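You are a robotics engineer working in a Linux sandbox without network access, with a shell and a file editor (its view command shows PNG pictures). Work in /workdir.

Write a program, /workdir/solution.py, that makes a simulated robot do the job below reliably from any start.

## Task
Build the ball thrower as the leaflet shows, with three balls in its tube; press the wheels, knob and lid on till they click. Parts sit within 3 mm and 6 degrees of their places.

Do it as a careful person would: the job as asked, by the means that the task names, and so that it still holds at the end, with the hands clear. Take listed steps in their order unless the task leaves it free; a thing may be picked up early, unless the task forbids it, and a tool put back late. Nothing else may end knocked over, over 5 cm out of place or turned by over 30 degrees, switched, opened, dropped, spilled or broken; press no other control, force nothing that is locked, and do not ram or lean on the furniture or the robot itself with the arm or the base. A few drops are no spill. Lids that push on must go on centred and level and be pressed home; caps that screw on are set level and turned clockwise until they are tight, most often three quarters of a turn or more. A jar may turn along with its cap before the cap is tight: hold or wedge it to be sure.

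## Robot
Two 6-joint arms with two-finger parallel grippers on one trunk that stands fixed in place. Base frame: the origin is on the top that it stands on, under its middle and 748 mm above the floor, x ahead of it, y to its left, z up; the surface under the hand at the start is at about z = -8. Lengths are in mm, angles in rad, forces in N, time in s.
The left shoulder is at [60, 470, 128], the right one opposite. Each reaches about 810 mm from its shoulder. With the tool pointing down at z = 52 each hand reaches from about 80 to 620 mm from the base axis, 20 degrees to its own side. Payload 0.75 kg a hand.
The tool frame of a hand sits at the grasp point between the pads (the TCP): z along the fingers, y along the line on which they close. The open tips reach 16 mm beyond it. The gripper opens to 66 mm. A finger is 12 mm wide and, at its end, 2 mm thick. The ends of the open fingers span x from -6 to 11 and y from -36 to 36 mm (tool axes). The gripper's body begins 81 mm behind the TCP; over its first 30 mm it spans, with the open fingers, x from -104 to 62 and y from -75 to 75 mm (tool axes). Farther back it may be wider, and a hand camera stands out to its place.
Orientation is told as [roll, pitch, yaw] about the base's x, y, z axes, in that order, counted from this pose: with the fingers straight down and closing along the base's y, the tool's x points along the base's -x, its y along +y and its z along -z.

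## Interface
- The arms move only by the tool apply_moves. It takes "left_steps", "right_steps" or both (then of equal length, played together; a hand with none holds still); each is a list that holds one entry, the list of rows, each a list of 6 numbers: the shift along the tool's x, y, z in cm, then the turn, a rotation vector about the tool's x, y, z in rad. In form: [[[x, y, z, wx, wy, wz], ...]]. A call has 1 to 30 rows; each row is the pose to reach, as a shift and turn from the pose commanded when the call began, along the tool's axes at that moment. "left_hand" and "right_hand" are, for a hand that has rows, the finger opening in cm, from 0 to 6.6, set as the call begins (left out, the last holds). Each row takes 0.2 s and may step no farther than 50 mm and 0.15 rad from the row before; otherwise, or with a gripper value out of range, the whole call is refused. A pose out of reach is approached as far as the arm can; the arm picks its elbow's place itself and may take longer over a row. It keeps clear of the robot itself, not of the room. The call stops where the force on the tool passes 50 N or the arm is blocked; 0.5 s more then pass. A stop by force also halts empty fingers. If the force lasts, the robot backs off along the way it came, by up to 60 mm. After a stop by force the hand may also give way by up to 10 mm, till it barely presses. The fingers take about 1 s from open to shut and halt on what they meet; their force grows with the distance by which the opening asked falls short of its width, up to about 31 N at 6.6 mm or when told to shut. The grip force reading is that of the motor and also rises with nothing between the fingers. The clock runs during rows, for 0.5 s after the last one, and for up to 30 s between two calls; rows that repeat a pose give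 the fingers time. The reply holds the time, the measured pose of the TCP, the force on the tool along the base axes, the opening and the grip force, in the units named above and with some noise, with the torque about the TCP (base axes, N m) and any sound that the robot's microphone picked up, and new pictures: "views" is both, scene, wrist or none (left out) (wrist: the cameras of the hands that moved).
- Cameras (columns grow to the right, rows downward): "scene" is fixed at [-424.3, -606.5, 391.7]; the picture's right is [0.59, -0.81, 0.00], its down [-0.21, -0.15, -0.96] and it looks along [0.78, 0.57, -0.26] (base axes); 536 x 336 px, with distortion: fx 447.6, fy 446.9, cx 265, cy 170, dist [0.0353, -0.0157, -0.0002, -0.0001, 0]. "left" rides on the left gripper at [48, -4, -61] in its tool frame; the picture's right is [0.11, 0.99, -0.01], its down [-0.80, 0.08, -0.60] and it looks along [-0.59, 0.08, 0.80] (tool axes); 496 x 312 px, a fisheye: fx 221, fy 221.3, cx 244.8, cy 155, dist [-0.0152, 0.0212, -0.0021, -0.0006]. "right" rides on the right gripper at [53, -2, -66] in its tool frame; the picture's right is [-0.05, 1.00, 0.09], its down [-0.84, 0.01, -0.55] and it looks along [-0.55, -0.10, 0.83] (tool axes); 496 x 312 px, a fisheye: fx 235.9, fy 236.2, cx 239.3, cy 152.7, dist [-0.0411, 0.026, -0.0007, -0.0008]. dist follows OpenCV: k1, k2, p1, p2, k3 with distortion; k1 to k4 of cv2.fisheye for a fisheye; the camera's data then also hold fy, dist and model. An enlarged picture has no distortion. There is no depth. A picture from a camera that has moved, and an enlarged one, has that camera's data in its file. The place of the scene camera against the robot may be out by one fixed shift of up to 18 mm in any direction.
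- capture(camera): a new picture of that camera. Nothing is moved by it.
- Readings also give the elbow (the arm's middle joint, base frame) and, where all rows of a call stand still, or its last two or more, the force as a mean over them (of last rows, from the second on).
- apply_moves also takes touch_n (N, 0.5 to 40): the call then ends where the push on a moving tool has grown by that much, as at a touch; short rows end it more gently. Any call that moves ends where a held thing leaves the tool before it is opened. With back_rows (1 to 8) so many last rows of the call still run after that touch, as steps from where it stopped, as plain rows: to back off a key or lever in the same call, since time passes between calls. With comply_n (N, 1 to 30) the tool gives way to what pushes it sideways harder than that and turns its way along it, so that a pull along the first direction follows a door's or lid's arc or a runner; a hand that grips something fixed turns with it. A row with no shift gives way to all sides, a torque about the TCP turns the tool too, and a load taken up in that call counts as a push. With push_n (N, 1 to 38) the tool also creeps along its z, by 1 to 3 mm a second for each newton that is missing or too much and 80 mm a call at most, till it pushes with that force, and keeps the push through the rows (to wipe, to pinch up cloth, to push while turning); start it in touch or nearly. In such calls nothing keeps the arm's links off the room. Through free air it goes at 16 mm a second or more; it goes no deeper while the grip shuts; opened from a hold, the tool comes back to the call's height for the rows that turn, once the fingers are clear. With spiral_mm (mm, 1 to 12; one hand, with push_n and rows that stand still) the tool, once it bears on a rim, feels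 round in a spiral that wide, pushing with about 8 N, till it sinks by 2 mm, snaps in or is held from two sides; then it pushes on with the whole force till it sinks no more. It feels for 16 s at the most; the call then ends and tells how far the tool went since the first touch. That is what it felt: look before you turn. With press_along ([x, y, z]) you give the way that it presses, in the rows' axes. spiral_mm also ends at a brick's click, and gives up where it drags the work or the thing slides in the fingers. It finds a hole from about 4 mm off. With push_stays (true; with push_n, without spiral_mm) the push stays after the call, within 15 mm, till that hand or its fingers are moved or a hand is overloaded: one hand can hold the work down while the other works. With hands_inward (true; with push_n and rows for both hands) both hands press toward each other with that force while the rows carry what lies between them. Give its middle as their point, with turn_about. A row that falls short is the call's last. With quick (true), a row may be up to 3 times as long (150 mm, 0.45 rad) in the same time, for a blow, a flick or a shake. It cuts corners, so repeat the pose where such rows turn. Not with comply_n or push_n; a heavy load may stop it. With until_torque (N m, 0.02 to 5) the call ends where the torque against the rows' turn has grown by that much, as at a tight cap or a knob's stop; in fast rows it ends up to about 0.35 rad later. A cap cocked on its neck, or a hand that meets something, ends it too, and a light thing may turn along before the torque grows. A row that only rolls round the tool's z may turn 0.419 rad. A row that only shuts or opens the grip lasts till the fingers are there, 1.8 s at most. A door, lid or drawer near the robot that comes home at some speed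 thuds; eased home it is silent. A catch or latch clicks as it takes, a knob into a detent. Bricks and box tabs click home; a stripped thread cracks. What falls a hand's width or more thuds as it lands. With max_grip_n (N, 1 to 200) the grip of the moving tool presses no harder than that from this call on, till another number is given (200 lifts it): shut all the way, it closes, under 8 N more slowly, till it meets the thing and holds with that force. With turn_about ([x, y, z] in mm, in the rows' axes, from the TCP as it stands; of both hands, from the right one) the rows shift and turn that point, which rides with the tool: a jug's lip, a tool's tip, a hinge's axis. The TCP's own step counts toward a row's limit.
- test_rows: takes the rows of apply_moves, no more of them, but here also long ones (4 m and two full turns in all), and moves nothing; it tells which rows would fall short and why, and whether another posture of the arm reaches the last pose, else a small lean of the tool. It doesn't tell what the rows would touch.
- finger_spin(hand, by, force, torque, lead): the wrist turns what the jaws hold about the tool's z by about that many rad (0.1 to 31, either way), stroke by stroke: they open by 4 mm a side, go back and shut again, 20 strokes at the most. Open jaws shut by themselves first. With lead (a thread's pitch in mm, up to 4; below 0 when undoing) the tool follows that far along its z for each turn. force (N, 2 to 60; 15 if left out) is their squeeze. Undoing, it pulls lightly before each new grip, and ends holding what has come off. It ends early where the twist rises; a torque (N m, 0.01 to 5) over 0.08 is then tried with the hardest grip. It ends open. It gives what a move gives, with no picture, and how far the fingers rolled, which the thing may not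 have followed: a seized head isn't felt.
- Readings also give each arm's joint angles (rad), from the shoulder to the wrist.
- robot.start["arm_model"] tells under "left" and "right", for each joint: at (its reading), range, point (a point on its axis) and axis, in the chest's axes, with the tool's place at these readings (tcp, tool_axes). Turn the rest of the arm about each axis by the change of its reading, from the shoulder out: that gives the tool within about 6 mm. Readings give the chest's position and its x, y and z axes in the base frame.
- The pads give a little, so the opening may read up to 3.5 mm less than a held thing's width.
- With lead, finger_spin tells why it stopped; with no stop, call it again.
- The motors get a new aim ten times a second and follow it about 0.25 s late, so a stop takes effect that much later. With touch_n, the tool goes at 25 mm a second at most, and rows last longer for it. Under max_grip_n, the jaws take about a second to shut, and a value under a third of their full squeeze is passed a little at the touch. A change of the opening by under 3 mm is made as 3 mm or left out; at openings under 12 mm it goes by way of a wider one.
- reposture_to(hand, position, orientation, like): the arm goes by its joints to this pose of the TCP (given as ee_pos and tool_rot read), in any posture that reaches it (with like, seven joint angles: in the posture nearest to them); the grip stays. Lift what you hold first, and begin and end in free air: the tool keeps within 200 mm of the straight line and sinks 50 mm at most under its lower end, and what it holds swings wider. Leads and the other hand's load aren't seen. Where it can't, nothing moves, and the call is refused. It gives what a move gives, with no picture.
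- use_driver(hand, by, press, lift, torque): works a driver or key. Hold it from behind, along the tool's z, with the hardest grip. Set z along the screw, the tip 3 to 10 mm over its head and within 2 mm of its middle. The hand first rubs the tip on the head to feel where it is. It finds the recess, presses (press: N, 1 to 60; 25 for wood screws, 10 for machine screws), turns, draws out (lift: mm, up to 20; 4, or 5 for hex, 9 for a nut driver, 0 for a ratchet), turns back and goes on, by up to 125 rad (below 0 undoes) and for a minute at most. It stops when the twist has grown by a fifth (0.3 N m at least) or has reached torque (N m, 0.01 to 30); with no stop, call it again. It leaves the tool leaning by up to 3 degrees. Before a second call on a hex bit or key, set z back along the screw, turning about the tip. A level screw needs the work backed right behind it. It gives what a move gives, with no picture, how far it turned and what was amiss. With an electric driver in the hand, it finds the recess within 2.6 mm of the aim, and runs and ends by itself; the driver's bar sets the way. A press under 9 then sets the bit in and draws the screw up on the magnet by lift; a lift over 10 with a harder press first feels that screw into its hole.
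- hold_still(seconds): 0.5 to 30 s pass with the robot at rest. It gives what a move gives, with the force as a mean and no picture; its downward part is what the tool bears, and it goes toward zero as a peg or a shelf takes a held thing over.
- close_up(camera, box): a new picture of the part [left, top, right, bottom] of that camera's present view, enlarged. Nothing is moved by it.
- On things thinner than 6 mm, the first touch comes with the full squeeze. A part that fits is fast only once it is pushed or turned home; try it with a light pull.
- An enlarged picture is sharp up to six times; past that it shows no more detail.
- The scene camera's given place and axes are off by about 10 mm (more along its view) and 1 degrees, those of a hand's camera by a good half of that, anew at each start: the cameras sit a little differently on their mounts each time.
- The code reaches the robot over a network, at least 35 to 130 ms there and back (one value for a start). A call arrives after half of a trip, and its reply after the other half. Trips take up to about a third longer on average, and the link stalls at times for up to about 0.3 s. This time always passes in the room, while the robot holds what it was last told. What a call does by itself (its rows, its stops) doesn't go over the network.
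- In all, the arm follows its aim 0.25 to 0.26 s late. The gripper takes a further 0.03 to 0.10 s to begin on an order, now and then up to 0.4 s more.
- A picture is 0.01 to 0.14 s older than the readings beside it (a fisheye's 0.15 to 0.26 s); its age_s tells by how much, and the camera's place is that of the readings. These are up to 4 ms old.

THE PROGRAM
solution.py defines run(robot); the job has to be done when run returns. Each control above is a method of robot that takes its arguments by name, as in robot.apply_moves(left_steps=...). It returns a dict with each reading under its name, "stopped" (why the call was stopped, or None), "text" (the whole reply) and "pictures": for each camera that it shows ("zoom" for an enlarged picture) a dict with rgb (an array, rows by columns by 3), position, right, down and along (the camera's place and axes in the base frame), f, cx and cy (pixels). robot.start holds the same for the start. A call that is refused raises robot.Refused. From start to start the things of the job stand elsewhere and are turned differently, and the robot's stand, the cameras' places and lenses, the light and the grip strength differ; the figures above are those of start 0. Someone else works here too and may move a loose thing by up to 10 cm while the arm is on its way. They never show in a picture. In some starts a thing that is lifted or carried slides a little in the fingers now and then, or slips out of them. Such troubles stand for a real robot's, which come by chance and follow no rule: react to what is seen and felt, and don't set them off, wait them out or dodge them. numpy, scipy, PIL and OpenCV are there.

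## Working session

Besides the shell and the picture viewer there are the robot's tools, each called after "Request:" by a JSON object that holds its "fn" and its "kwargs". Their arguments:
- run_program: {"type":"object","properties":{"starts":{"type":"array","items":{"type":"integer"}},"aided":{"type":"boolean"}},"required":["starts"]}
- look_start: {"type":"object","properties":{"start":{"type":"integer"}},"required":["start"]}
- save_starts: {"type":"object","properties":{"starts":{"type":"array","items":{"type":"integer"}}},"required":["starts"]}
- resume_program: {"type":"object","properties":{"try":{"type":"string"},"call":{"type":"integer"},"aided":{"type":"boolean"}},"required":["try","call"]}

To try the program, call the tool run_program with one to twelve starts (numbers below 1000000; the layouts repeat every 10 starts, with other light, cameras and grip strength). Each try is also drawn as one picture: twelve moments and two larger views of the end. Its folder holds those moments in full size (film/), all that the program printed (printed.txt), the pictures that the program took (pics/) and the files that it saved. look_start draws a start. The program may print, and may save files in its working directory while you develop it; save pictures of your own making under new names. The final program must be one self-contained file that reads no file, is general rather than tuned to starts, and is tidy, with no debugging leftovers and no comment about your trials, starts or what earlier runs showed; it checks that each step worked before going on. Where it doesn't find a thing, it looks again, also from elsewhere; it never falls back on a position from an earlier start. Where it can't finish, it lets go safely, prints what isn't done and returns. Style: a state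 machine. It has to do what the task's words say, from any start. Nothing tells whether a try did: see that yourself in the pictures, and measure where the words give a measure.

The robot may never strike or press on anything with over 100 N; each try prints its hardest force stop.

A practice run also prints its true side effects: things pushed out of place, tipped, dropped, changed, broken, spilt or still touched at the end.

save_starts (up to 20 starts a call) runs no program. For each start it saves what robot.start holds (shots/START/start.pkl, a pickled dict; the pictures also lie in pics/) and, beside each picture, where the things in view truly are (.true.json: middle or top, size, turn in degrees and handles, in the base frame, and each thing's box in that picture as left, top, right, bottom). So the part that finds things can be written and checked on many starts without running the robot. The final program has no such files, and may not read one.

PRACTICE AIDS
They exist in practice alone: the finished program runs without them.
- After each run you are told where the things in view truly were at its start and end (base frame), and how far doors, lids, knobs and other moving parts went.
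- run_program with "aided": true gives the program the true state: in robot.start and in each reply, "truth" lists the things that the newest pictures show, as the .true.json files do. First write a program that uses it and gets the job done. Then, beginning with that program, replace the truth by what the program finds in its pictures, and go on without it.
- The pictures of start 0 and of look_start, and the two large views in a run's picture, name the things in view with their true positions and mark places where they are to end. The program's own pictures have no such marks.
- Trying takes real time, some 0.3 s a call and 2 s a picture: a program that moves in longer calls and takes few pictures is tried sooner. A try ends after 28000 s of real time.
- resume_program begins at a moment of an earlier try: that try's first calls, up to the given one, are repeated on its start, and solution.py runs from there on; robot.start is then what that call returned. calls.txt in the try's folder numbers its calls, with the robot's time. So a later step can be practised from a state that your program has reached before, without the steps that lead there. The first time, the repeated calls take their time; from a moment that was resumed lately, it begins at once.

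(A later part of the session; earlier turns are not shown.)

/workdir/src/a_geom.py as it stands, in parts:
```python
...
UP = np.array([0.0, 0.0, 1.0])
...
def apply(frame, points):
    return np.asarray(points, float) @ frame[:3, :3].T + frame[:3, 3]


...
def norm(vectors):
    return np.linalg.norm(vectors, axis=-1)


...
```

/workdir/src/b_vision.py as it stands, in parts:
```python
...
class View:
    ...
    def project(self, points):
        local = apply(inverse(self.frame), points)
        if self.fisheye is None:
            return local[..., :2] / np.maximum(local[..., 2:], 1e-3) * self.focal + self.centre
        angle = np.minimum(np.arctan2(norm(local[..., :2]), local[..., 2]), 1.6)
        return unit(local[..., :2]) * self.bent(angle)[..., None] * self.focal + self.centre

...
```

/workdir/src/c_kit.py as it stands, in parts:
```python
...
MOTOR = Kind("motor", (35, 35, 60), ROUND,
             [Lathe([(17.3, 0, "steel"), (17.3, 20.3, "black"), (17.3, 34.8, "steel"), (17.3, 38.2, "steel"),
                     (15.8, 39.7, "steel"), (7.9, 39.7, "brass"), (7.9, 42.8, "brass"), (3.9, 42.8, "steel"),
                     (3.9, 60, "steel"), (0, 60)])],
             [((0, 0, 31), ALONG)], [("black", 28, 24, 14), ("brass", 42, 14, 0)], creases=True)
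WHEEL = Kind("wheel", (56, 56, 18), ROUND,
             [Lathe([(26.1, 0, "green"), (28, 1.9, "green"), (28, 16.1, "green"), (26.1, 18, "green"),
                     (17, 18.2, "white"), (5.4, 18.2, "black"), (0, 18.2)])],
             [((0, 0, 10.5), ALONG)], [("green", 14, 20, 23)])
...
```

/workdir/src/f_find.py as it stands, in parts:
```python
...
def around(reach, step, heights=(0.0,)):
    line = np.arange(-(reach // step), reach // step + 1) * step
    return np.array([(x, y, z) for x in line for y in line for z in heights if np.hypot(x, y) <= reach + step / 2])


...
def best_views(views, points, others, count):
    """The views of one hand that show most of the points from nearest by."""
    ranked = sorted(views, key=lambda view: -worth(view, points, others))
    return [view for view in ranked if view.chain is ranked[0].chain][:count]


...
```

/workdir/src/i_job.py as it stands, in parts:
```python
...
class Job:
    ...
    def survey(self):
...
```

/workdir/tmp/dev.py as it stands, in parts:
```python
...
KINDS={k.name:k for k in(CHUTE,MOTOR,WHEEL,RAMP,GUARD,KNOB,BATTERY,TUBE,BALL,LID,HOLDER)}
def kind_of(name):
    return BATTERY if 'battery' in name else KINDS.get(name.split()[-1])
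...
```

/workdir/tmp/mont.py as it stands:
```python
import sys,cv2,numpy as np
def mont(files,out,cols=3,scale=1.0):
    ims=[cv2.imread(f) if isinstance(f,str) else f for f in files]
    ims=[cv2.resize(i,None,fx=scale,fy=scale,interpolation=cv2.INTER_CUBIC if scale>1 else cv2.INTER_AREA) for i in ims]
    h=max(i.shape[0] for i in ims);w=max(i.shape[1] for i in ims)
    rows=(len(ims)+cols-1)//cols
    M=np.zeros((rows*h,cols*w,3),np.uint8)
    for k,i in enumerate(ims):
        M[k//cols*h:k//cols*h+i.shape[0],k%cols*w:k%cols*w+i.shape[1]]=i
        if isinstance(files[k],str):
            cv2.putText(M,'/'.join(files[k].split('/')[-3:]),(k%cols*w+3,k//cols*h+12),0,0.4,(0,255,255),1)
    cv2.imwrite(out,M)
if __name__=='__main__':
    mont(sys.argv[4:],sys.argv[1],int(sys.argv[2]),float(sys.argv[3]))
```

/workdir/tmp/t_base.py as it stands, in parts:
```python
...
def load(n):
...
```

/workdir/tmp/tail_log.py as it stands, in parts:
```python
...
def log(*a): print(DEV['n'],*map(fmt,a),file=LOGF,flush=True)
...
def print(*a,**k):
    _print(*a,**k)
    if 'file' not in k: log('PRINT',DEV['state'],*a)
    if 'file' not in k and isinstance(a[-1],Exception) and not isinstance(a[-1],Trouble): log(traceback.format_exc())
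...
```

Request:
{"fn": "run_program", "kwargs": {"starts": [30,31,32,33,34,35,46,37,38,39], "aided": true}}

```text
start 30: the program ran to its end; ended at 2364 s after 1659 calls; force stops 0; side effects: bt knob on the floor; picture: runs/017_start30/film.png
truly, at the start (base frame, mm): thrower base middle [305.0, 43.0, 60.0], turned -91.0 degrees; white ball chute middle [82.0, 229.0, 13.0], turned -42.0 degrees; wheel motor middle [155.0, -180.0, 24.0], turned -113.0 degrees; wheel motor middle [172.0, -280.0, 24.0], turned -99.0 degrees; orange ramp middle [189.0, 434.0, 21.0], turned 17.0 degrees; red wheel guard middle [493.0, -216.0, 39.0], turned -19.0 degrees; battery pack middle [387.0, -252.0, 20.0], turned -168.0 degrees; clear feed tube middle [263.0, 400.0, 62.0], turned -96.0 degrees; yellow practice ball middle [414.0, 379.0, 22.0], turned 27.0 degrees; yellow practice ball middle [405.0, 338.0, 24.0], turned 119.0 degrees; yellow practice ball middle [382.0, 274.0, 24.0], turned -115.0 degrees; green throwing wheel middle [273.0, -229.0, 2.0], turned -109.0 degrees; green throwing wheel middle [392.0, -186.0, 2.0], turned -106.0 degrees; white speed knob middle [171.0, 237.0, 3.0], turned -53.0 degrees; blue tube lid middle [247.0, 286.0, 2.0], turned -75.0 degrees; leaflet middle [563.0, 123.0, 117.0], turned -96.0 degrees
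truly, at the end (base frame, mm): thrower base middle [305.0, 43.0, 60.0], turned -91.0 degrees; white ball chute middle [-93.0, 170.0, 10.0], turned -120.0 degrees; wheel motor middle [355.0, -2.0, 56.0], turned 171.0 degrees; wheel motor middle [196.0, -226.0, 10.0], turned -20.0 degrees; orange ramp middle [205.0, -51.0, 38.0], turned 176.0 degrees; red wheel guard middle [360.0, -82.0, 38.0], turned 106.0 degrees; battery pack middle [3.0, 128.0, 7.0], turned 137.0 degrees; clear feed tube middle [101.0, 55.0, 18.0], turned 162.0 degrees; yellow practice ball middle [414.0, 379.0, 22.0], turned 27.0 degrees; yellow practice ball middle [405.0, 338.0, 24.0], turned 119.0 degrees; yellow practice ball middle [382.0, 274.0, 24.0], turned -115.0 degrees; green throwing wheel middle [355.0, -2.0, 81.0], turned -50.0 degrees; green throwing wheel middle [392.0, -185.0, 2.0], turned -106.0 degrees; blue tube lid middle [247.0, 286.0, 2.0], turned -75.0 degrees; ball holder middle [405.0, 338.0, -1.0], turned -110.0 degrees

start 31: the program ran to its end; ended at 2422 s after 1442 calls; force stops 0; side effects: bt knob on the floor; picture: runs/017_start31/film.png
truly, at the start (base frame, mm): thrower base middle [342.0, 44.0, 62.0], turned -88.0 degrees; white ball chute middle [174.0, 281.0, 16.0], turned -94.0 degrees; wheel motor middle [184.0, -56.0, 27.0], turned -82.0 degrees; wheel motor middle [199.0, -125.0, 27.0], turned -107.0 degrees; orange ramp middle [458.0, -252.0, 24.0], turned -96.0 degrees; red wheel guard middle [543.0, -209.0, 42.0], turned -2.0 degrees; clear feed tube middle [260.0, 419.0, 64.0], turned -106.0 degrees; yellow practice ball middle [386.0, 379.0, 28.0], turned -98.0 degrees; yellow practice ball middle [376.0,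 310.0, 28.0], turned -101.0 degrees; yellow practice ball middle [367.0, 241.0, 28.0], turned 136.0 degrees; green throwing wheel middle [316.0, -179.0, 5.0], turned -124.0 degrees; green throwing wheel middle [390.0, -149.0, 5.0], turned -76.0 degrees; white speed knob middle [280.0, 263.0, 6.0], turned -99.0 degrees; blue tube lid middle [285.0, 329.0, 6.0], turned -93.0 degrees; ball holder middle [376.0, 310.0, 3.0], turned -98.0 degrees; leaflet middle [566.0, 166.0, 135.0], turned -85.0 degrees
truly, at the end (base frame, mm):

start 32: the program ran to its end; ended at 2278 s after 1367 calls; force stops 0; side effects: none; picture: runs/017_start32/film.png
truly, at the start (base frame, mm): thrower base middle [319.0, 36.0, 58.0], turned -95.0 degrees; white ball chute middle [118.0, 221.0, 16.0], turned -92.0 degrees; wheel motor middle [271.0, 410.0, 26.0], turned -74.0 degrees; wheel motor middle [194.0, -258.0, 26.0], turned -91.0 degrees; orange ramp middle [316.0, -275.0, 23.0], turned -106.0 degrees; red wheel guard middle [427.0, -271.0, 39.0], turned 15.0 degrees; battery pack middle [192.0, -167.0, 22.0], turned -68.0 degrees; clear feed tube middle [357.0, 355.0, 59.0], turned -119.0 degrees; yellow practice ball middle [476.0, 339.0, 26.0], turned 75.0 degrees; yellow practice ball middle [465.0, 271.0, 26.0], turned -99.0 degrees; yellow practice ball middle [454.0, 204.0, 26.0], turned -149.0 degrees; green throwing wheel middle [260.0, -203.0, 6.0], turned -106.0 degrees; green throwing wheel middle [339.0, -218.0, 6.0], turned -106.0 degrees; white speed knob middle [252.0, 221.0, 7.0], turned -112.0 degrees; blue tube lid middle [314.0, 273.0, 6.0], turned -70.0 degrees; leaflet middle [621.0, -37.0, 127.0], turned -93.0 degrees
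truly, at the end (base frame, mm): thrower base middle [319.0, 36.0, 58.0], turned -95.0 degrees; white ball chute middle [140.0, 227.0, 14.0], turned 60.0 degrees; wheel motor middle [361.0, -7.0, 55.0], turned -137.0 degrees; wheel motor middle [73.0, -237.0, 14.0], turned -84.0 degrees; orange ramp middle [236.0, -31.0, 44.0], turned -163.0 degrees; red wheel guard middle [313.0, 1.0, 78.0], turned -99.0 degrees; battery pack middle [44.0, 85.0, 11.0], turned -3.0 degrees; clear feed tube middle [405.0, 234.0, 21.0], turned -9.0 degrees; yellow practice ball middle [476.0, 339.0, 26.0], turned 75.0 degrees; yellow practice ball middle [466.0, 271.0, 26.0], turned -99.0 degrees; yellow practice ball middle [455.0, 204.0, 26.0], turned -149.0 degrees; green throwing wheel middle [361.0, -7.0, 77.0], turned -31.0 degrees; green throwing wheel middle [339.0, -218.0, 6.0], turned -106.0 degrees; white speed knob middle [256.0, 60.0, 40.0], turned -103.0 degrees; blue tube lid middle [308.0, 278.0, 6.0], turned -70.0 degrees; ball holder middle [466.0, 271.0, 4.0], turned -99.0 degrees

start 33: the program ran to its end; ended at 2275 s after 1467 calls; force stops 0; side effects: none; picture: runs/017_start33/film.png
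truly, at the start (base frame, mm): thrower base middle [292.0, 4.0, 53.0], turned -108.0 degrees; white ball chute middle [88.0, 235.0, 13.0], turned -44.0 degrees; wheel motor middle [91.0, -49.0, 23.0], turned -69.0 degrees; wheel motor middle [111.0, -222.0, 23.0], turned -111.0 degrees; orange ramp middle [373.0, -265.0, 20.0], turned -76.0 degrees; red wheel guard middle [436.0, -295.0, 35.0], turned -2.0 degrees; battery pack middle [112.0, 345.0, 19.0], turned -118.0 degrees; clear feed tube middle [200.0, 370.0, 55.0], turned -98.0 degrees; yellow practice ball middle [382.0, 368.0, 24.0], turned 24.0 degrees; yellow practice ball middle [363.0, 301.0, 24.0], turned 94.0 degrees; yellow practice ball middle [344.0, 234.0, 24.0], turned 176.0 degrees; green throwing wheel middle [205.0, -190.0, 3.0], turned -121.0 degrees; green throwing wheel middle [287.0, -228.0, 3.0], turned -139.0 degrees; white speed knob middle [211.0, 221.0, 4.0], turned -48.0 degrees; blue tube lid middle [244.0, 302.0, 3.0], turned -77.0 degrees; ball holder middle [363.0, 301.0, 2.0], turned -106.0 degrees
truly, at the end (base frame, mm): thrower base middle [292.0, 4.0, 53.0], turned -108.0 degrees; white ball chute middle [169.0, 114.0, 10.0], turned 80.0 degrees; wheel motor middle [321.0, -44.0, 50.0], turned -14.0 degrees; wheel motor middle [147.0, -173.0, 11.0], turned -121.0 degrees; orange ramp middle [389.0, -213.0, 10.0], turned 77.0 degrees; red wheel guard middle [289.0, -23.0, 47.0], turned 72.0 degrees; battery pack middle [114.0, 139.0, 8.0], turned -118.0 degrees; clear feed tube middle [224.0, 428.0, 17.0], turned 15.0 degrees; yellow practice ball middle [382.0, 368.0, 24.0], turned 24.0 degrees; yellow practice ball middle [363.0, 301.0, 24.0], turned 94.0 degrees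; yellow practice ball middle [344.0, 234.0, 24.0], turned 176.0 degrees; green throwing wheel middle [240.0, -212.0, 3.0], turned -125.0 degrees; green throwing wheel middle [321.0, -44.0, 72.0], turned -111.0 degrees; white speed knob middle [237.0, 63.0, 32.0], turned -16.0 degrees; blue tube lid middle [244.0, 302.0, 3.0], turned -77.0 degrees; ball holder middle [363.0, 301.0, 2.0], turned -106.0 degrees

start 34: the program ran to its end; ended at 2255 s after 1324 calls; force stops 0; side effects: none; picture: runs/017_start34/film.png
truly, at the start (base frame, mm): thrower base middle [374.0, 82.0, 57.0], turned -84.0 degrees; white ball chute middle [267.0, 309.0, 14.0], turned -99.0 degrees; wheel motor middle [165.0, -57.0, 24.0], turned -66.0 degrees; wheel motor middle [356.0, -214.0, 24.0], turned -66.0 degrees; orange ramp middle [162.0, 345.0, 21.0], turned -169.0 degrees; red wheel guard middle [485.0, -167.0, 38.0], turned 23.0 degrees; battery pack middle [433.0, -218.0, 20.0], turned -6.0 degrees; clear feed tube middle [271.0, 449.0, 59.0], turned -108.0 degrees; yellow practice ball middle [457.0, 481.0, 23.0], turned 22.0 degrees; yellow practice ball middle [440.0, 408.0, 23.0], turned 51.0 degrees; yellow practice ball middle [423.0, 335.0, 23.0], turned -69.0 degrees; green throwing wheel middle [295.0, -122.0, 3.0], turned -83.0 degrees; green throwing wheel middle [370.0, -120.0, 3.0], turned -83.0 degrees; white speed knob middle [343.0, 361.0, 4.0], turned -82.0 degrees; blue tube lid middle [357.0, 284.0, 3.0], turned -102.0 degrees; leaflet middle [635.0, 88.0, 118.0], turned -83.0 degrees
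truly, at the end (base frame, mm): thrower base middle [374.0, 82.0, 57.0], turned -84.0 degrees; white ball chute middle [176.0, 304.0, 11.0], turned -172.0 degrees; wheel motor middle [254.0, 22.0, 11.0], turned -12.0 degrees; wheel motor middle [425.0, 47.0, 54.0], turned -3.0 degrees; orange ramp middle [384.0, -20.0, 51.0], turned -84.0 degrees; red wheel guard middle [372.0, 39.0, 79.0], turned -85.0 degrees; battery pack middle [172.0, 101.0, 8.0], turned 28.0 degrees; clear feed tube middle [276.0, 335.0, 19.0], turned 176.0 degrees; yellow practice ball middle [457.0, 481.0, 23.0], turned 22.0 degrees; yellow practice ball middle [440.0, 408.0, 23.0], turned 51.0 degrees; yellow practice ball middle [423.0, 335.0, 23.0], turned -69.0 degrees; green throwing wheel middle [282.0, -103.0, 22.0], turned -92.0 degrees; green throwing wheel middle [425.0, 47.0, 78.0], turned 26.0 degrees; white speed knob middle [309.0, 123.0, 34.0], turned -113.0 degrees; blue tube lid middle [359.0, 285.0, 3.0], turned -102.0 degrees; ball holder middle [440.0, 408.0, 0.0], turned -103.0 degrees

start 35: the program ran to its end; ended at 2490 s after 1593 calls; force stops 0; side effects: none; picture: runs/017_start35/film.png
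truly, at the start (base frame, mm): thrower base middle [368.0, 1.0, 54.0], turned -91.0 degrees; white ball chute middle [100.0, 135.0, 14.0], turned -93.0 degrees; wheel motor middle [199.0, -110.0, 24.0], turned -79.0 degrees; wheel motor middle [129.0, -229.0, 24.0], turned -112.0 degrees; orange ramp middle [163.0, 358.0, 21.0], turned 165.0 degrees; red wheel guard middle [405.0, -261.0, 36.0], turned -13.0 degrees; battery pack middle [262.0, -256.0, 20.0], turned 8.0 degrees; clear feed tube middle [259.0, 337.0, 56.0], turned -113.0 degrees; yellow practice ball middle [488.0, 315.0, 23.0], turned -109.0 degrees; yellow practice ball middle [465.0, 247.0, 23.0], turned -109.0 degrees; yellow practice ball middle [442.0, 179.0, 23.0], turned -50.0 degrees; green throwing wheel middle [152.0, -177.0, 4.0], turned -74.0 degrees; green throwing wheel middle [326.0, -193.0, 4.0], turned -65.0 degrees; white speed knob middle [184.0, 129.0, 5.0], turned -68.0 degrees; blue tube lid middle [323.0, 317.0, 4.0], turned -131.0 degrees; leaflet middle [593.0, -53.0, 136.0], turned -92.0 degrees
truly, at the end (base frame, mm): thrower base middle [368.0, 1.0, 54.0], turned -91.0 degrees; white ball chute middle [369.0, -7.0, 42.0], turned -91.0 degrees; wheel motor middle [221.0, -123.0, 12.0], turned -43.0 degrees; wheel motor middle [412.0, -36.0, 51.0], turned 172.0 degrees; orange ramp middle [249.0, -241.0, 11.0], turned 96.0 degrees; red wheel guard middle [405.0, -149.0, 27.0], turned 88.0 degrees; battery pack middle [305.0, 85.0, 48.0], turned 89.0 degrees; clear feed tube middle [309.0, 196.0, 18.0], turned -154.0 degrees; yellow practice ball middle [488.0, 315.0, 23.0], turned -109.0 degrees; yellow practice ball middle [465.0, 247.0, 23.0], turned -109.0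 degrees; yellow practice ball middle [442.0, 179.0, 23.0], turned -50.0 degrees; green throwing wheel middle [412.0, -36.0, 73.0], turned -137.0 degrees; green throwing wheel middle [329.0, -210.0, 4.0], turned -66.0 degrees; white speed knob middle [160.0, -56.0, 5.0], turned -66.0 degrees; blue tube lid middle [323.0, 317.0, 4.0], turned -131.0 degrees; ball holder middle [465.0, 247.0, 2.0], turned -109.0 degrees

start 46: the program ran to its end; ended at 2428 s after 1644 calls; force stops 0; side effects: none; picture: runs/017_start46/film.png
truly, at the start (base frame, mm): thrower base middle [259.0, 22.0, 58.0], turned -89.0 degrees; white ball chute middle [186.0, 290.0, 16.0], turned -85.0 degrees; wheel motor middle [199.0, -140.0, 27.0], turned -118.0 degrees; wheel motor middle [66.0, -117.0, 27.0], turned -143.0 degrees; orange ramp middle [355.0, -255.0, 24.0], turned -70.0 degrees; red wheel guard middle [493.0, -188.0, 39.0], turned -40.0 degrees; battery pack middle [228.0, 399.0, 23.0], turned -60.0 degrees; clear feed tube middle [291.0, 381.0, 60.0], turned -72.0 degrees; yellow practice ball middle [400.0, 407.0, 27.0], turned -98.0 degrees; yellow practice ball middle [389.0, 334.0, 27.0], turned 172.0 degrees; yellow practice ball middle [379.0, 261.0, 27.0], turned -65.0 degrees; green throwing wheel middle [270.0, -173.0, 6.0], turned -111.0 degrees; green throwing wheel middle [360.0, -190.0, 6.0], turned -107.0 degrees; white speed knob middle [286.0, 225.0, 7.0], turned -102.0 degrees; blue tube lid middle [264.0, 295.0, 7.0], turned -95.0 degrees; ball holder middle [389.0, 334.0, 4.0], turned -98.0 degrees
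truly, at the end (base frame, mm): thrower base middle [257.0, 26.0, 58.0], turned -89.0 degrees; white ball chute middle [257.0, 16.0, 45.0], turned -89.0 degrees; wheel motor middle [253.0, -387.0, 14.0], turned 93.0 degrees; wheel motor middle [129.0, -43.0, 14.0], turned -89.0 degrees; orange ramp middle [271.0, -146.0, 13.0], turned -43.0 degrees; red wheel guard middle [269.0, 29.0, 65.0], turned -91.0 degrees; battery pack middle [200.0, 379.0, 23.0], turned -75.0 degrees; clear feed tube middle [256.0, 111.0, 164.0], turned -117.0 degrees; yellow practice ball middle [400.0, 407.0, 27.0], turned -98.0 degrees; yellow practice ball middle [389.0, 334.0, 27.0], turned 172.0 degrees; yellow practice ball middle [379.0, 261.0, 27.0], turned -65.0 degrees; green throwing wheel middle [315.0, -181.0, 6.0], turned -57.0 degrees; green throwing wheel middle [381.0, -192.0, 6.0], turned -127.0 degrees; white speed knob middle [216.0, -15.0, 36.0], turned -91.0 degrees; blue tube lid middle [264.0, 295.0, 7.0], turned -95.0 degrees; ball holder middle [389.0, 334.0, 4.0], turned -98.0 degrees

start 37: the program ran to its end; ended at 2077 s after 1244 calls; force stops 0; side effects: none; picture: runs/017_start37/film.png
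truly, at the start (base frame, mm): thrower base middle [361.0, 104.0, 63.0], turned -90.0 degrees; white ball chute middle [213.0, 352.0, 19.0], turned -59.0 degrees; wheel motor middle [151.0, 49.0, 30.0], turned -107.0 degrees; wheel motor middle [313.0, -209.0, 30.0], turned -128.0 degrees; orange ramp middle [417.0, -176.0, 27.0], turned -64.0 degrees; red wheel guard middle [497.0, -137.0, 43.0], turned 11.0 degrees; battery pack middle [269.0, 500.0, 26.0], turned -126.0 degrees; clear feed tube middle [304.0, 423.0, 65.0], turned -106.0 degrees; yellow practice ball middle [397.0, 452.0, 29.0], turned -74.0 degrees; yellow practice ball middle [418.0, 381.0, 29.0], turned -101.0 degrees; yellow practice ball middle [438.0, 311.0, 29.0], turned -119.0 degrees; green throwing wheel middle [320.0, -120.0, 8.0], turned -80.0 degrees; green throwing wheel middle [394.0, -92.0, 8.0], turned -79.0 degrees; white speed knob middle [335.0, 281.0, 9.0], turned -79.0 degrees; blue tube lid middle [301.0, 338.0, 9.0], turned -80.0 degrees; ball holder middle [418.0, 381.0, 6.0], turned -74.0 degrees
truly, at the end (base frame, mm): thrower base middle [361.0, 104.0, 63.0], turned -90.0 degrees; white ball chute middle [91.0, 294.0, 16.0], turned 26.0 degrees; wheel motor middle [408.0, 63.0, 60.0], turned -153.0 degrees; wheel motor middle [259.0, -199.0, 17.0], turned -38.0 degrees; orange ramp middle [433.0, 1.0, 46.0], turned -57.0 degrees; red wheel guard middle [77.0, 180.0, 60.0], turned 1.0 degrees; battery pack middle [216.0, 323.0, 23.0], turned -25.0 degrees; clear feed tube middle [371.0, 517.0, 24.0], turned -37.0 degrees; yellow practice ball middle [397.0, 452.0, 29.0], turned -74.0 degrees; yellow practice ball middle [438.0, 311.0, 29.0], turned -119.0 degrees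; green throwing wheel middle [408.0, 63.0, 83.0], turned -17.0 degrees; green throwing wheel middle [395.0, -93.0, 8.0], turned -79.0 degrees; white speed knob middle [308.0, 186.0, 56.0], turned -58.0 degrees; blue tube lid middle [312.0, 371.0, 9.0], turned -92.0 degrees; ball holder middle [418.0, 381.0, 6.0], turned -74.0 degrees

start 38: the program ran to its end; ended at 2437 s after 1546 calls; force stops 0; side effects: none; picture: runs/017_start38/film.png
truly, at the start (base frame, mm): thrower base middle [270.0, 40.0, 61.0], turned -97.0 degrees; white ball chute middle [282.0, 327.0, 15.0], turned -86.0 degrees; wheel motor middle [163.0, -167.0, 26.0], turned -112.0 degrees; wheel motor middle [328.0, -238.0, 26.0], turned -120.0 degrees; orange ramp middle [202.0, -246.0, 23.0], turned 79.0 degrees; red wheel guard middle [444.0, -228.0, 40.0], turned 2.0 degrees; battery pack middle [146.0, 275.0, 22.0], turned -94.0 degrees; clear feed tube middle [378.0, 395.0, 63.0], turned -104.0 degrees; yellow practice ball middle [468.0, 332.0, 25.0], turned -120.0 degrees; yellow practice ball middle [463.0, 259.0, 25.0], turned -94.0 degrees; yellow practice ball middle [457.0, 186.0, 25.0], turned -94.0 degrees; green throwing wheel middle [249.0, -146.0, 5.0], turned -84.0 degrees; green throwing wheel middle [382.0, -176.0, 5.0], turned -91.0 degrees; white speed knob middle [368.0, 235.0, 6.0], turned -125.0 degrees; blue tube lid middle [354.0, 308.0, 5.0], turned -90.0 degrees; ball holder middle [463.0, 259.0, 1.0], turned -94.0 degrees
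truly, at the end (base frame, mm): thrower base middle [270.0, 40.0, 61.0], turned -97.0 degrees; white ball chute middle [269.0, 30.0, 47.0], turned -97.0 degrees; wheel motor middle [137.0, -155.0, 13.0], turned 74.0 degrees; wheel motor middle [314.0, -7.0, 58.0], turned -172.0 degrees; orange ramp middle [241.0, -206.0, 12.0], turned 169.0 degrees; red wheel guard middle [265.0, -2.0, 72.0], turned -97.0 degrees; battery pack middle [208.0, 142.0, 53.0], turned -96.0 degrees; clear feed tube middle [211.0, 290.0, 21.0], turned 19.0 degrees; yellow practice ball middle [473.0, 331.0, 25.0], turned -121.0 degrees; yellow practice ball middle [465.0, 259.0, 25.0], turned -96.0 degrees; yellow practice ball middle [458.0, 186.0, 25.0], turned -96.0 degrees; green throwing wheel middle [319.0, -139.0, 5.0], turned -85.0 degrees; green throwing wheel middle [314.0, -7.0, 82.0], turned -83.0 degrees; white speed knob middle [67.0, 51.0, 6.0], turned -72.0 degrees; blue tube lid middle [412.0, 303.0, 5.0], turned -87.0 degrees; ball holder middle [465.0, 259.0, 1.0], turned -96.0 degrees

start 39: the program ran to its end; ended at 2262 s after 1915 calls; force stops 0; side effects: none; picture: runs/017_start39/film.png
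truly, at the start (base frame, mm): thrower base middle [316.0, 47.0, 58.0], turned -98.0 degrees; white ball chute middle [177.0, 274.0, 15.0], turned -125.0 degrees; wheel motor middle [113.0, -68.0, 25.0], turned -98.0 degrees; wheel motor middle [99.0, -159.0, 25.0], turned -67.0 degrees; orange ramp middle [328.0, -200.0, 22.0], turned -58.0 degrees; red wheel guard middle [484.0, -119.0, 39.0], turned 10.0 degrees; battery pack middle [209.0, 417.0, 21.0], turned -87.0 degrees; clear feed tube middle [301.0, 422.0, 60.0], turned -111.0 degrees; yellow practice ball middle [422.0, 424.0, 26.0], turned -51.0 degrees; yellow practice ball middle [436.0, 357.0, 26.0], turned -78.0 degrees; yellow practice ball middle [450.0, 291.0, 26.0], turned 167.0 degrees; green throwing wheel middle [246.0, -129.0, 4.0], turned -77.0 degrees; green throwing wheel middle [378.0, -147.0, 4.0], turned -108.0 degrees; white speed knob middle [234.0, 253.0, 5.0], turned -104.0 degrees; blue tube lid middle [278.0, 350.0, 5.0], turned -67.0 degrees; ball holder middle [436.0, 357.0, 2.0], turned -78.0 degrees
truly, at the end (base frame, mm): thrower base middle [316.0, 47.0, 58.0], turned -98.0 degrees; white ball chute middle [111.0, 187.0, 12.0], turned -94.0 degrees; wheel motor middle [145.0, -10.0, 12.0], turned -148.0 degrees; wheel motor middle [357.0, 1.0, 55.0], turned -89.0 degrees; orange ramp middle [310.0, 4.0, 46.0], turned 44.0 degrees; red wheel guard middle [310.0, 7.0, 69.0], turned -98.0 degrees; battery pack middle [258.0, 144.0, 51.0], turned 82.0 degrees; clear feed tube middle [308.0, 318.0, 20.0], turned 116.0 degrees; yellow practice ball middle [422.0, 424.0, 26.0], turned -51.0 degrees; yellow practice ball middle [436.0, 357.0, 26.0], turned -78.0 degrees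; yellow practice ball middle [450.0, 291.0, 26.0], turned 167.0 degrees; green throwing wheel middle [357.0, 1.0, 78.0], turned -101.0 degrees; green throwing wheel middle [378.0, -147.0, 4.0], turned -108.0 degrees; white speed knob middle [251.0, 75.0, 41.0], turned -68.0 degrees; blue tube lid middle [274.0, 360.0, 5.0], turned -70.0 degrees; ball holder middle [436.0, 357.0, 2.0], turned -78.0 degrees
```

```bash
cd /workdir; cd tmp; cat > drops.py <<'E'
from dev import *
import re,collections
def drops(pattern):
    out=[]
    for n in sorted(glob.glob(f'/workdir/runs/{pattern}')):
        S,_=pickle.load(open(n+'/log.pkl','rb'));L=open(n+'/log.txt').read()
        for m in re.finditer(r'(\d+) DROP (\w+) \[(.*?)\] over base \[(.*?)\] (\d+) (\d+)',L):
            c=int(m[1]);k=KINDS[m[2]];p=np.array(m[3].split(),float);after=[d for d in S if d['n']>c and d['state']=='survey']
            if not after: continue
            D=[d for d in after if d['round']==after[0]['round']]
            T={tuple(t['centre']):t for d in D for t in d['truth'] or [] if kind_of(t['name']) is k}
            prev=[d for d in S if d['n']<c][-1];known=[apply(f,UP*k.size[2]/2) for nm,f,me in prev['loose'] if nm==k.name and not me]
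            before=[np.array(t['centre']) for d in S if d['n']<c and d['state'] in('survey','check') for t in d['truth'] or [] if kind_of(t['name']) is k and t['centre'][2]>45] if k in(MOTOR,WHEEL) else []
            ts=[t for t in T.values() if all(norm(t['centre']-q)>14 for q in known+before)] or list(T.values())
            out.append(dict(run=os.path.basename(n),n=c,kind=k.name,at=p,rel=np.array(m[4].split(),float),k=int(m[5]),K=int(m[6]),round=D[0]['round'],t=ts[-1] if ts else None,moving=len(ts),table=prev['base'][2,3]))
    return out
if __name__=='__main__':
    O=collections.defaultdict(list)
    for d in drops(sys.argv[1]):
        t=d['t'];O[d['kind']].append('%s:h%d%s>'%(d['run'][-2:],d['at'][2]-d['table'],'B'*bool(abs(d['rel'][0])<150 and abs(d['rel'][1])<115))+('gone' if t is None else 't%d z%d d%d'%(t['tilt'],t['foot_top_z'][0]-d['table'],norm(t['centre'][:2]-d['at'][:2]))))
    for k,v in O.items(): print(k,' | '.join(v))
E
python3 drops.py '017_*'
```

```text
chute 30:h169B>t90 z-1 d234 | 31:h164B>t0 z48 d40 | 32:h144B>t90 z0 d147 | 33:h142>t90 z0 d30 | 34:h164B>t90 z0 d197 | 35:h145>t0 z0 d36 | 37:h163B>t90 z-2 d218 | 39:h164B>t90 z0 d160 | 46:h141B>gone
motor 30:h75>t0 z-1 d5 | 30:h78>t90 z-6 d50 | 31:h84B>t90 z-2 d69 | 32:h93>t90 z-3 d155 | 33:h73>t90 z-7 d30 | 34:h80>t90 z-6 d53 | 35:h92>t90 z-6 d44 | 37:h79>t0 z-2 d5 | 37:h76>t90 z-8 d70 | 38:h96>t90 z-4 d70 | 39:h78>t90 z-6 d50 | 46:h95B>t90 z-5 d274 | 46:h156>t90 z-4 d48
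ramp 30:h98B>t141 z11 d65 | 31:h89B>t0 z0 d119 | 32:h106B>t137 z12 d83 | 33:h102B>t90 z0 d183 | 34:h119B>t0 z29 d5 | 35:h128B>t90 z0 d154 | 37:h92B>t90 z28 d69 | 38:h105B>t90 z-2 d117 | 39:h111B>t109 z22 d59 | 46:h105B>t90 z0 d73
guard 30:h197B>t80 z10 d29 | 31:h100B>gone | 32:h66B>t0 z39 d1 | 33:h64B>t93 z34 d12 | 34:h87B>t0 z40 d4 | 35:h64B>t118 z0 d115 | 37:h141B>t10 z-2 d32 | 38:h72B>t0 z28 d4 | 39:h78B>t0 z29 d5 | 46:h78B>t69 z39 d40
knob 30:h175B>t90 z-5 d205 | 31:h153B>gone | 32:h129B>t0 z0 d157 | 33:h129B>t0 z27 d8 | 34:h153B>t0 z29 d5 | 35:h109B>t90 z-4 d165 | 37:h153B>t0 z44 d6 | 38:h156B>t180 z-2 d185 | 39:h131B>t0 z35 d1 | 46:h149B>t180 z29 d60
battery 30:h111B>t90 z-1 d203 | 31:h73>gone | 32:h151>t90 z0 d132 | 34:h70>t90 z0 d73 | 35:h86>t0 z0 d29 | 37:h166B>t90 z-2 d106 | 38:h69>t0 z-2 d1 | 39:h148>t0 z0 d62 | 46:h164>t0 z0 d26
tube 30:h83>t90 z-11 d123 | 31:h157B>gone | 32:h148B>t90 z-1 d112 | 33:h142>t90 z-7 d107 | 34:h153B>t90 z-9 d159 | 35:h141B>t90 z-8 d101 | 37:h78>t90 z-9 d110 | 38:h157B>t90 z-11 d152 | 39:h150B>t90 z-9 d162 | 46:h152B>t0 z103 d4
wheel 31:h123>t90 z-9 d31 | 32:h114>t0 z0 d7 | 33:h112>t0 z0 d59 | 34:h121>t90 z0 d17 | 35:h109>t0 z0 d3 | 38:h122>t180 z-2 d59 | 39:h119>t0 z0 d15
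```

```bash
cd /workdir/tmp; python3 - <<'E'
from drops import *
D=drops('017_*');pickle.dump(D,open('drops.pkl','wb'));ims=[];Rs={}
want=[('38','knob'),('46','knob'),('38','wheel'),('31','wheel'),('35','knob'),('30','motor'),('33','tube'),('34','tube'),('32','chute'),('34','battery')]
for r,k in want:
    d=[d for d in D if d['run'][-2:]==r and d['kind']==k and d['t'] and d['t']['tilt']>20][0];R=Rs.setdefault(r,Run(d['run']))
    shots=R.survey(d['round'])[0];c=np.array(d['t']['centre']);v=best_views(shots,c+around(20,10),(),1)[0]
    h=int(max(KINDS[k].size.max()*.8,35)*v.focal[0]/norm(v.eye-c))
    ims.append(cv2.resize(cv2.getRectSubPix(v.rgb.astype(np.uint8)[:,:,::-1].copy(),(2*h,2*h),tuple(map(float,v.project(c)))),(220,220),interpolation=cv2.INTER_CUBIC))
cv2.imwrite('m.png',np.vstack([np.hstack(ims[:5]),np.hstack(ims[5:])]))
E
```

```text
(no output)
```

View /workdir/tmp/m.png

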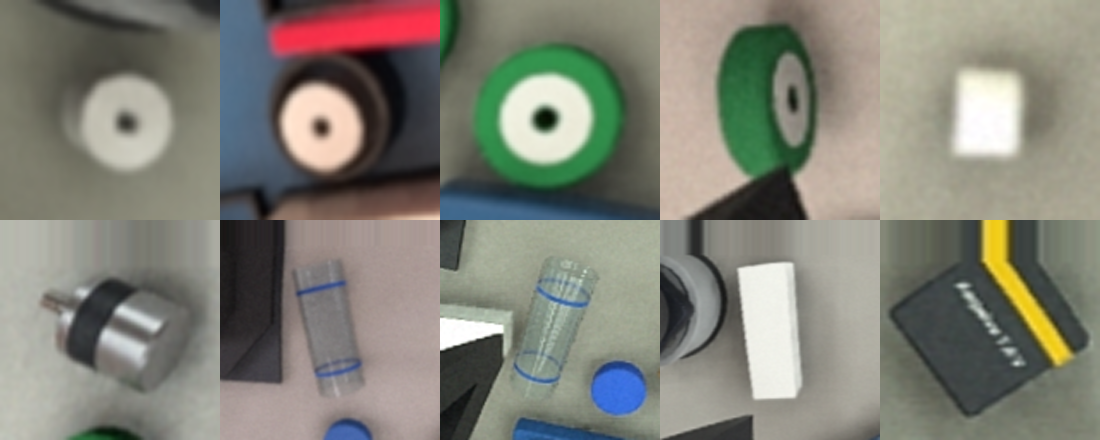

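```bash
cd /workdir && wc -l src/*.py && cat build.sh
```

```text
  269 src/a_geom.py
  177 src/b_vision.py
  129 src/c_kit.py
  157 src/d_kin.py
  136 src/e_arm.py
  210 src/f_find.py
  130 src/g_plan.py
  136 src/h_bench.py
  313 src/i_job.py
 1657 total
#!/bin/sh
# usage: build.sh [tail files]   -> solution.py
cd /workdir && cat src/[a-y]_*.py "$@" > solution.py && python3 -c "import ast;ast.parse(open('solution.py').read())" && wc -l solution.py
```

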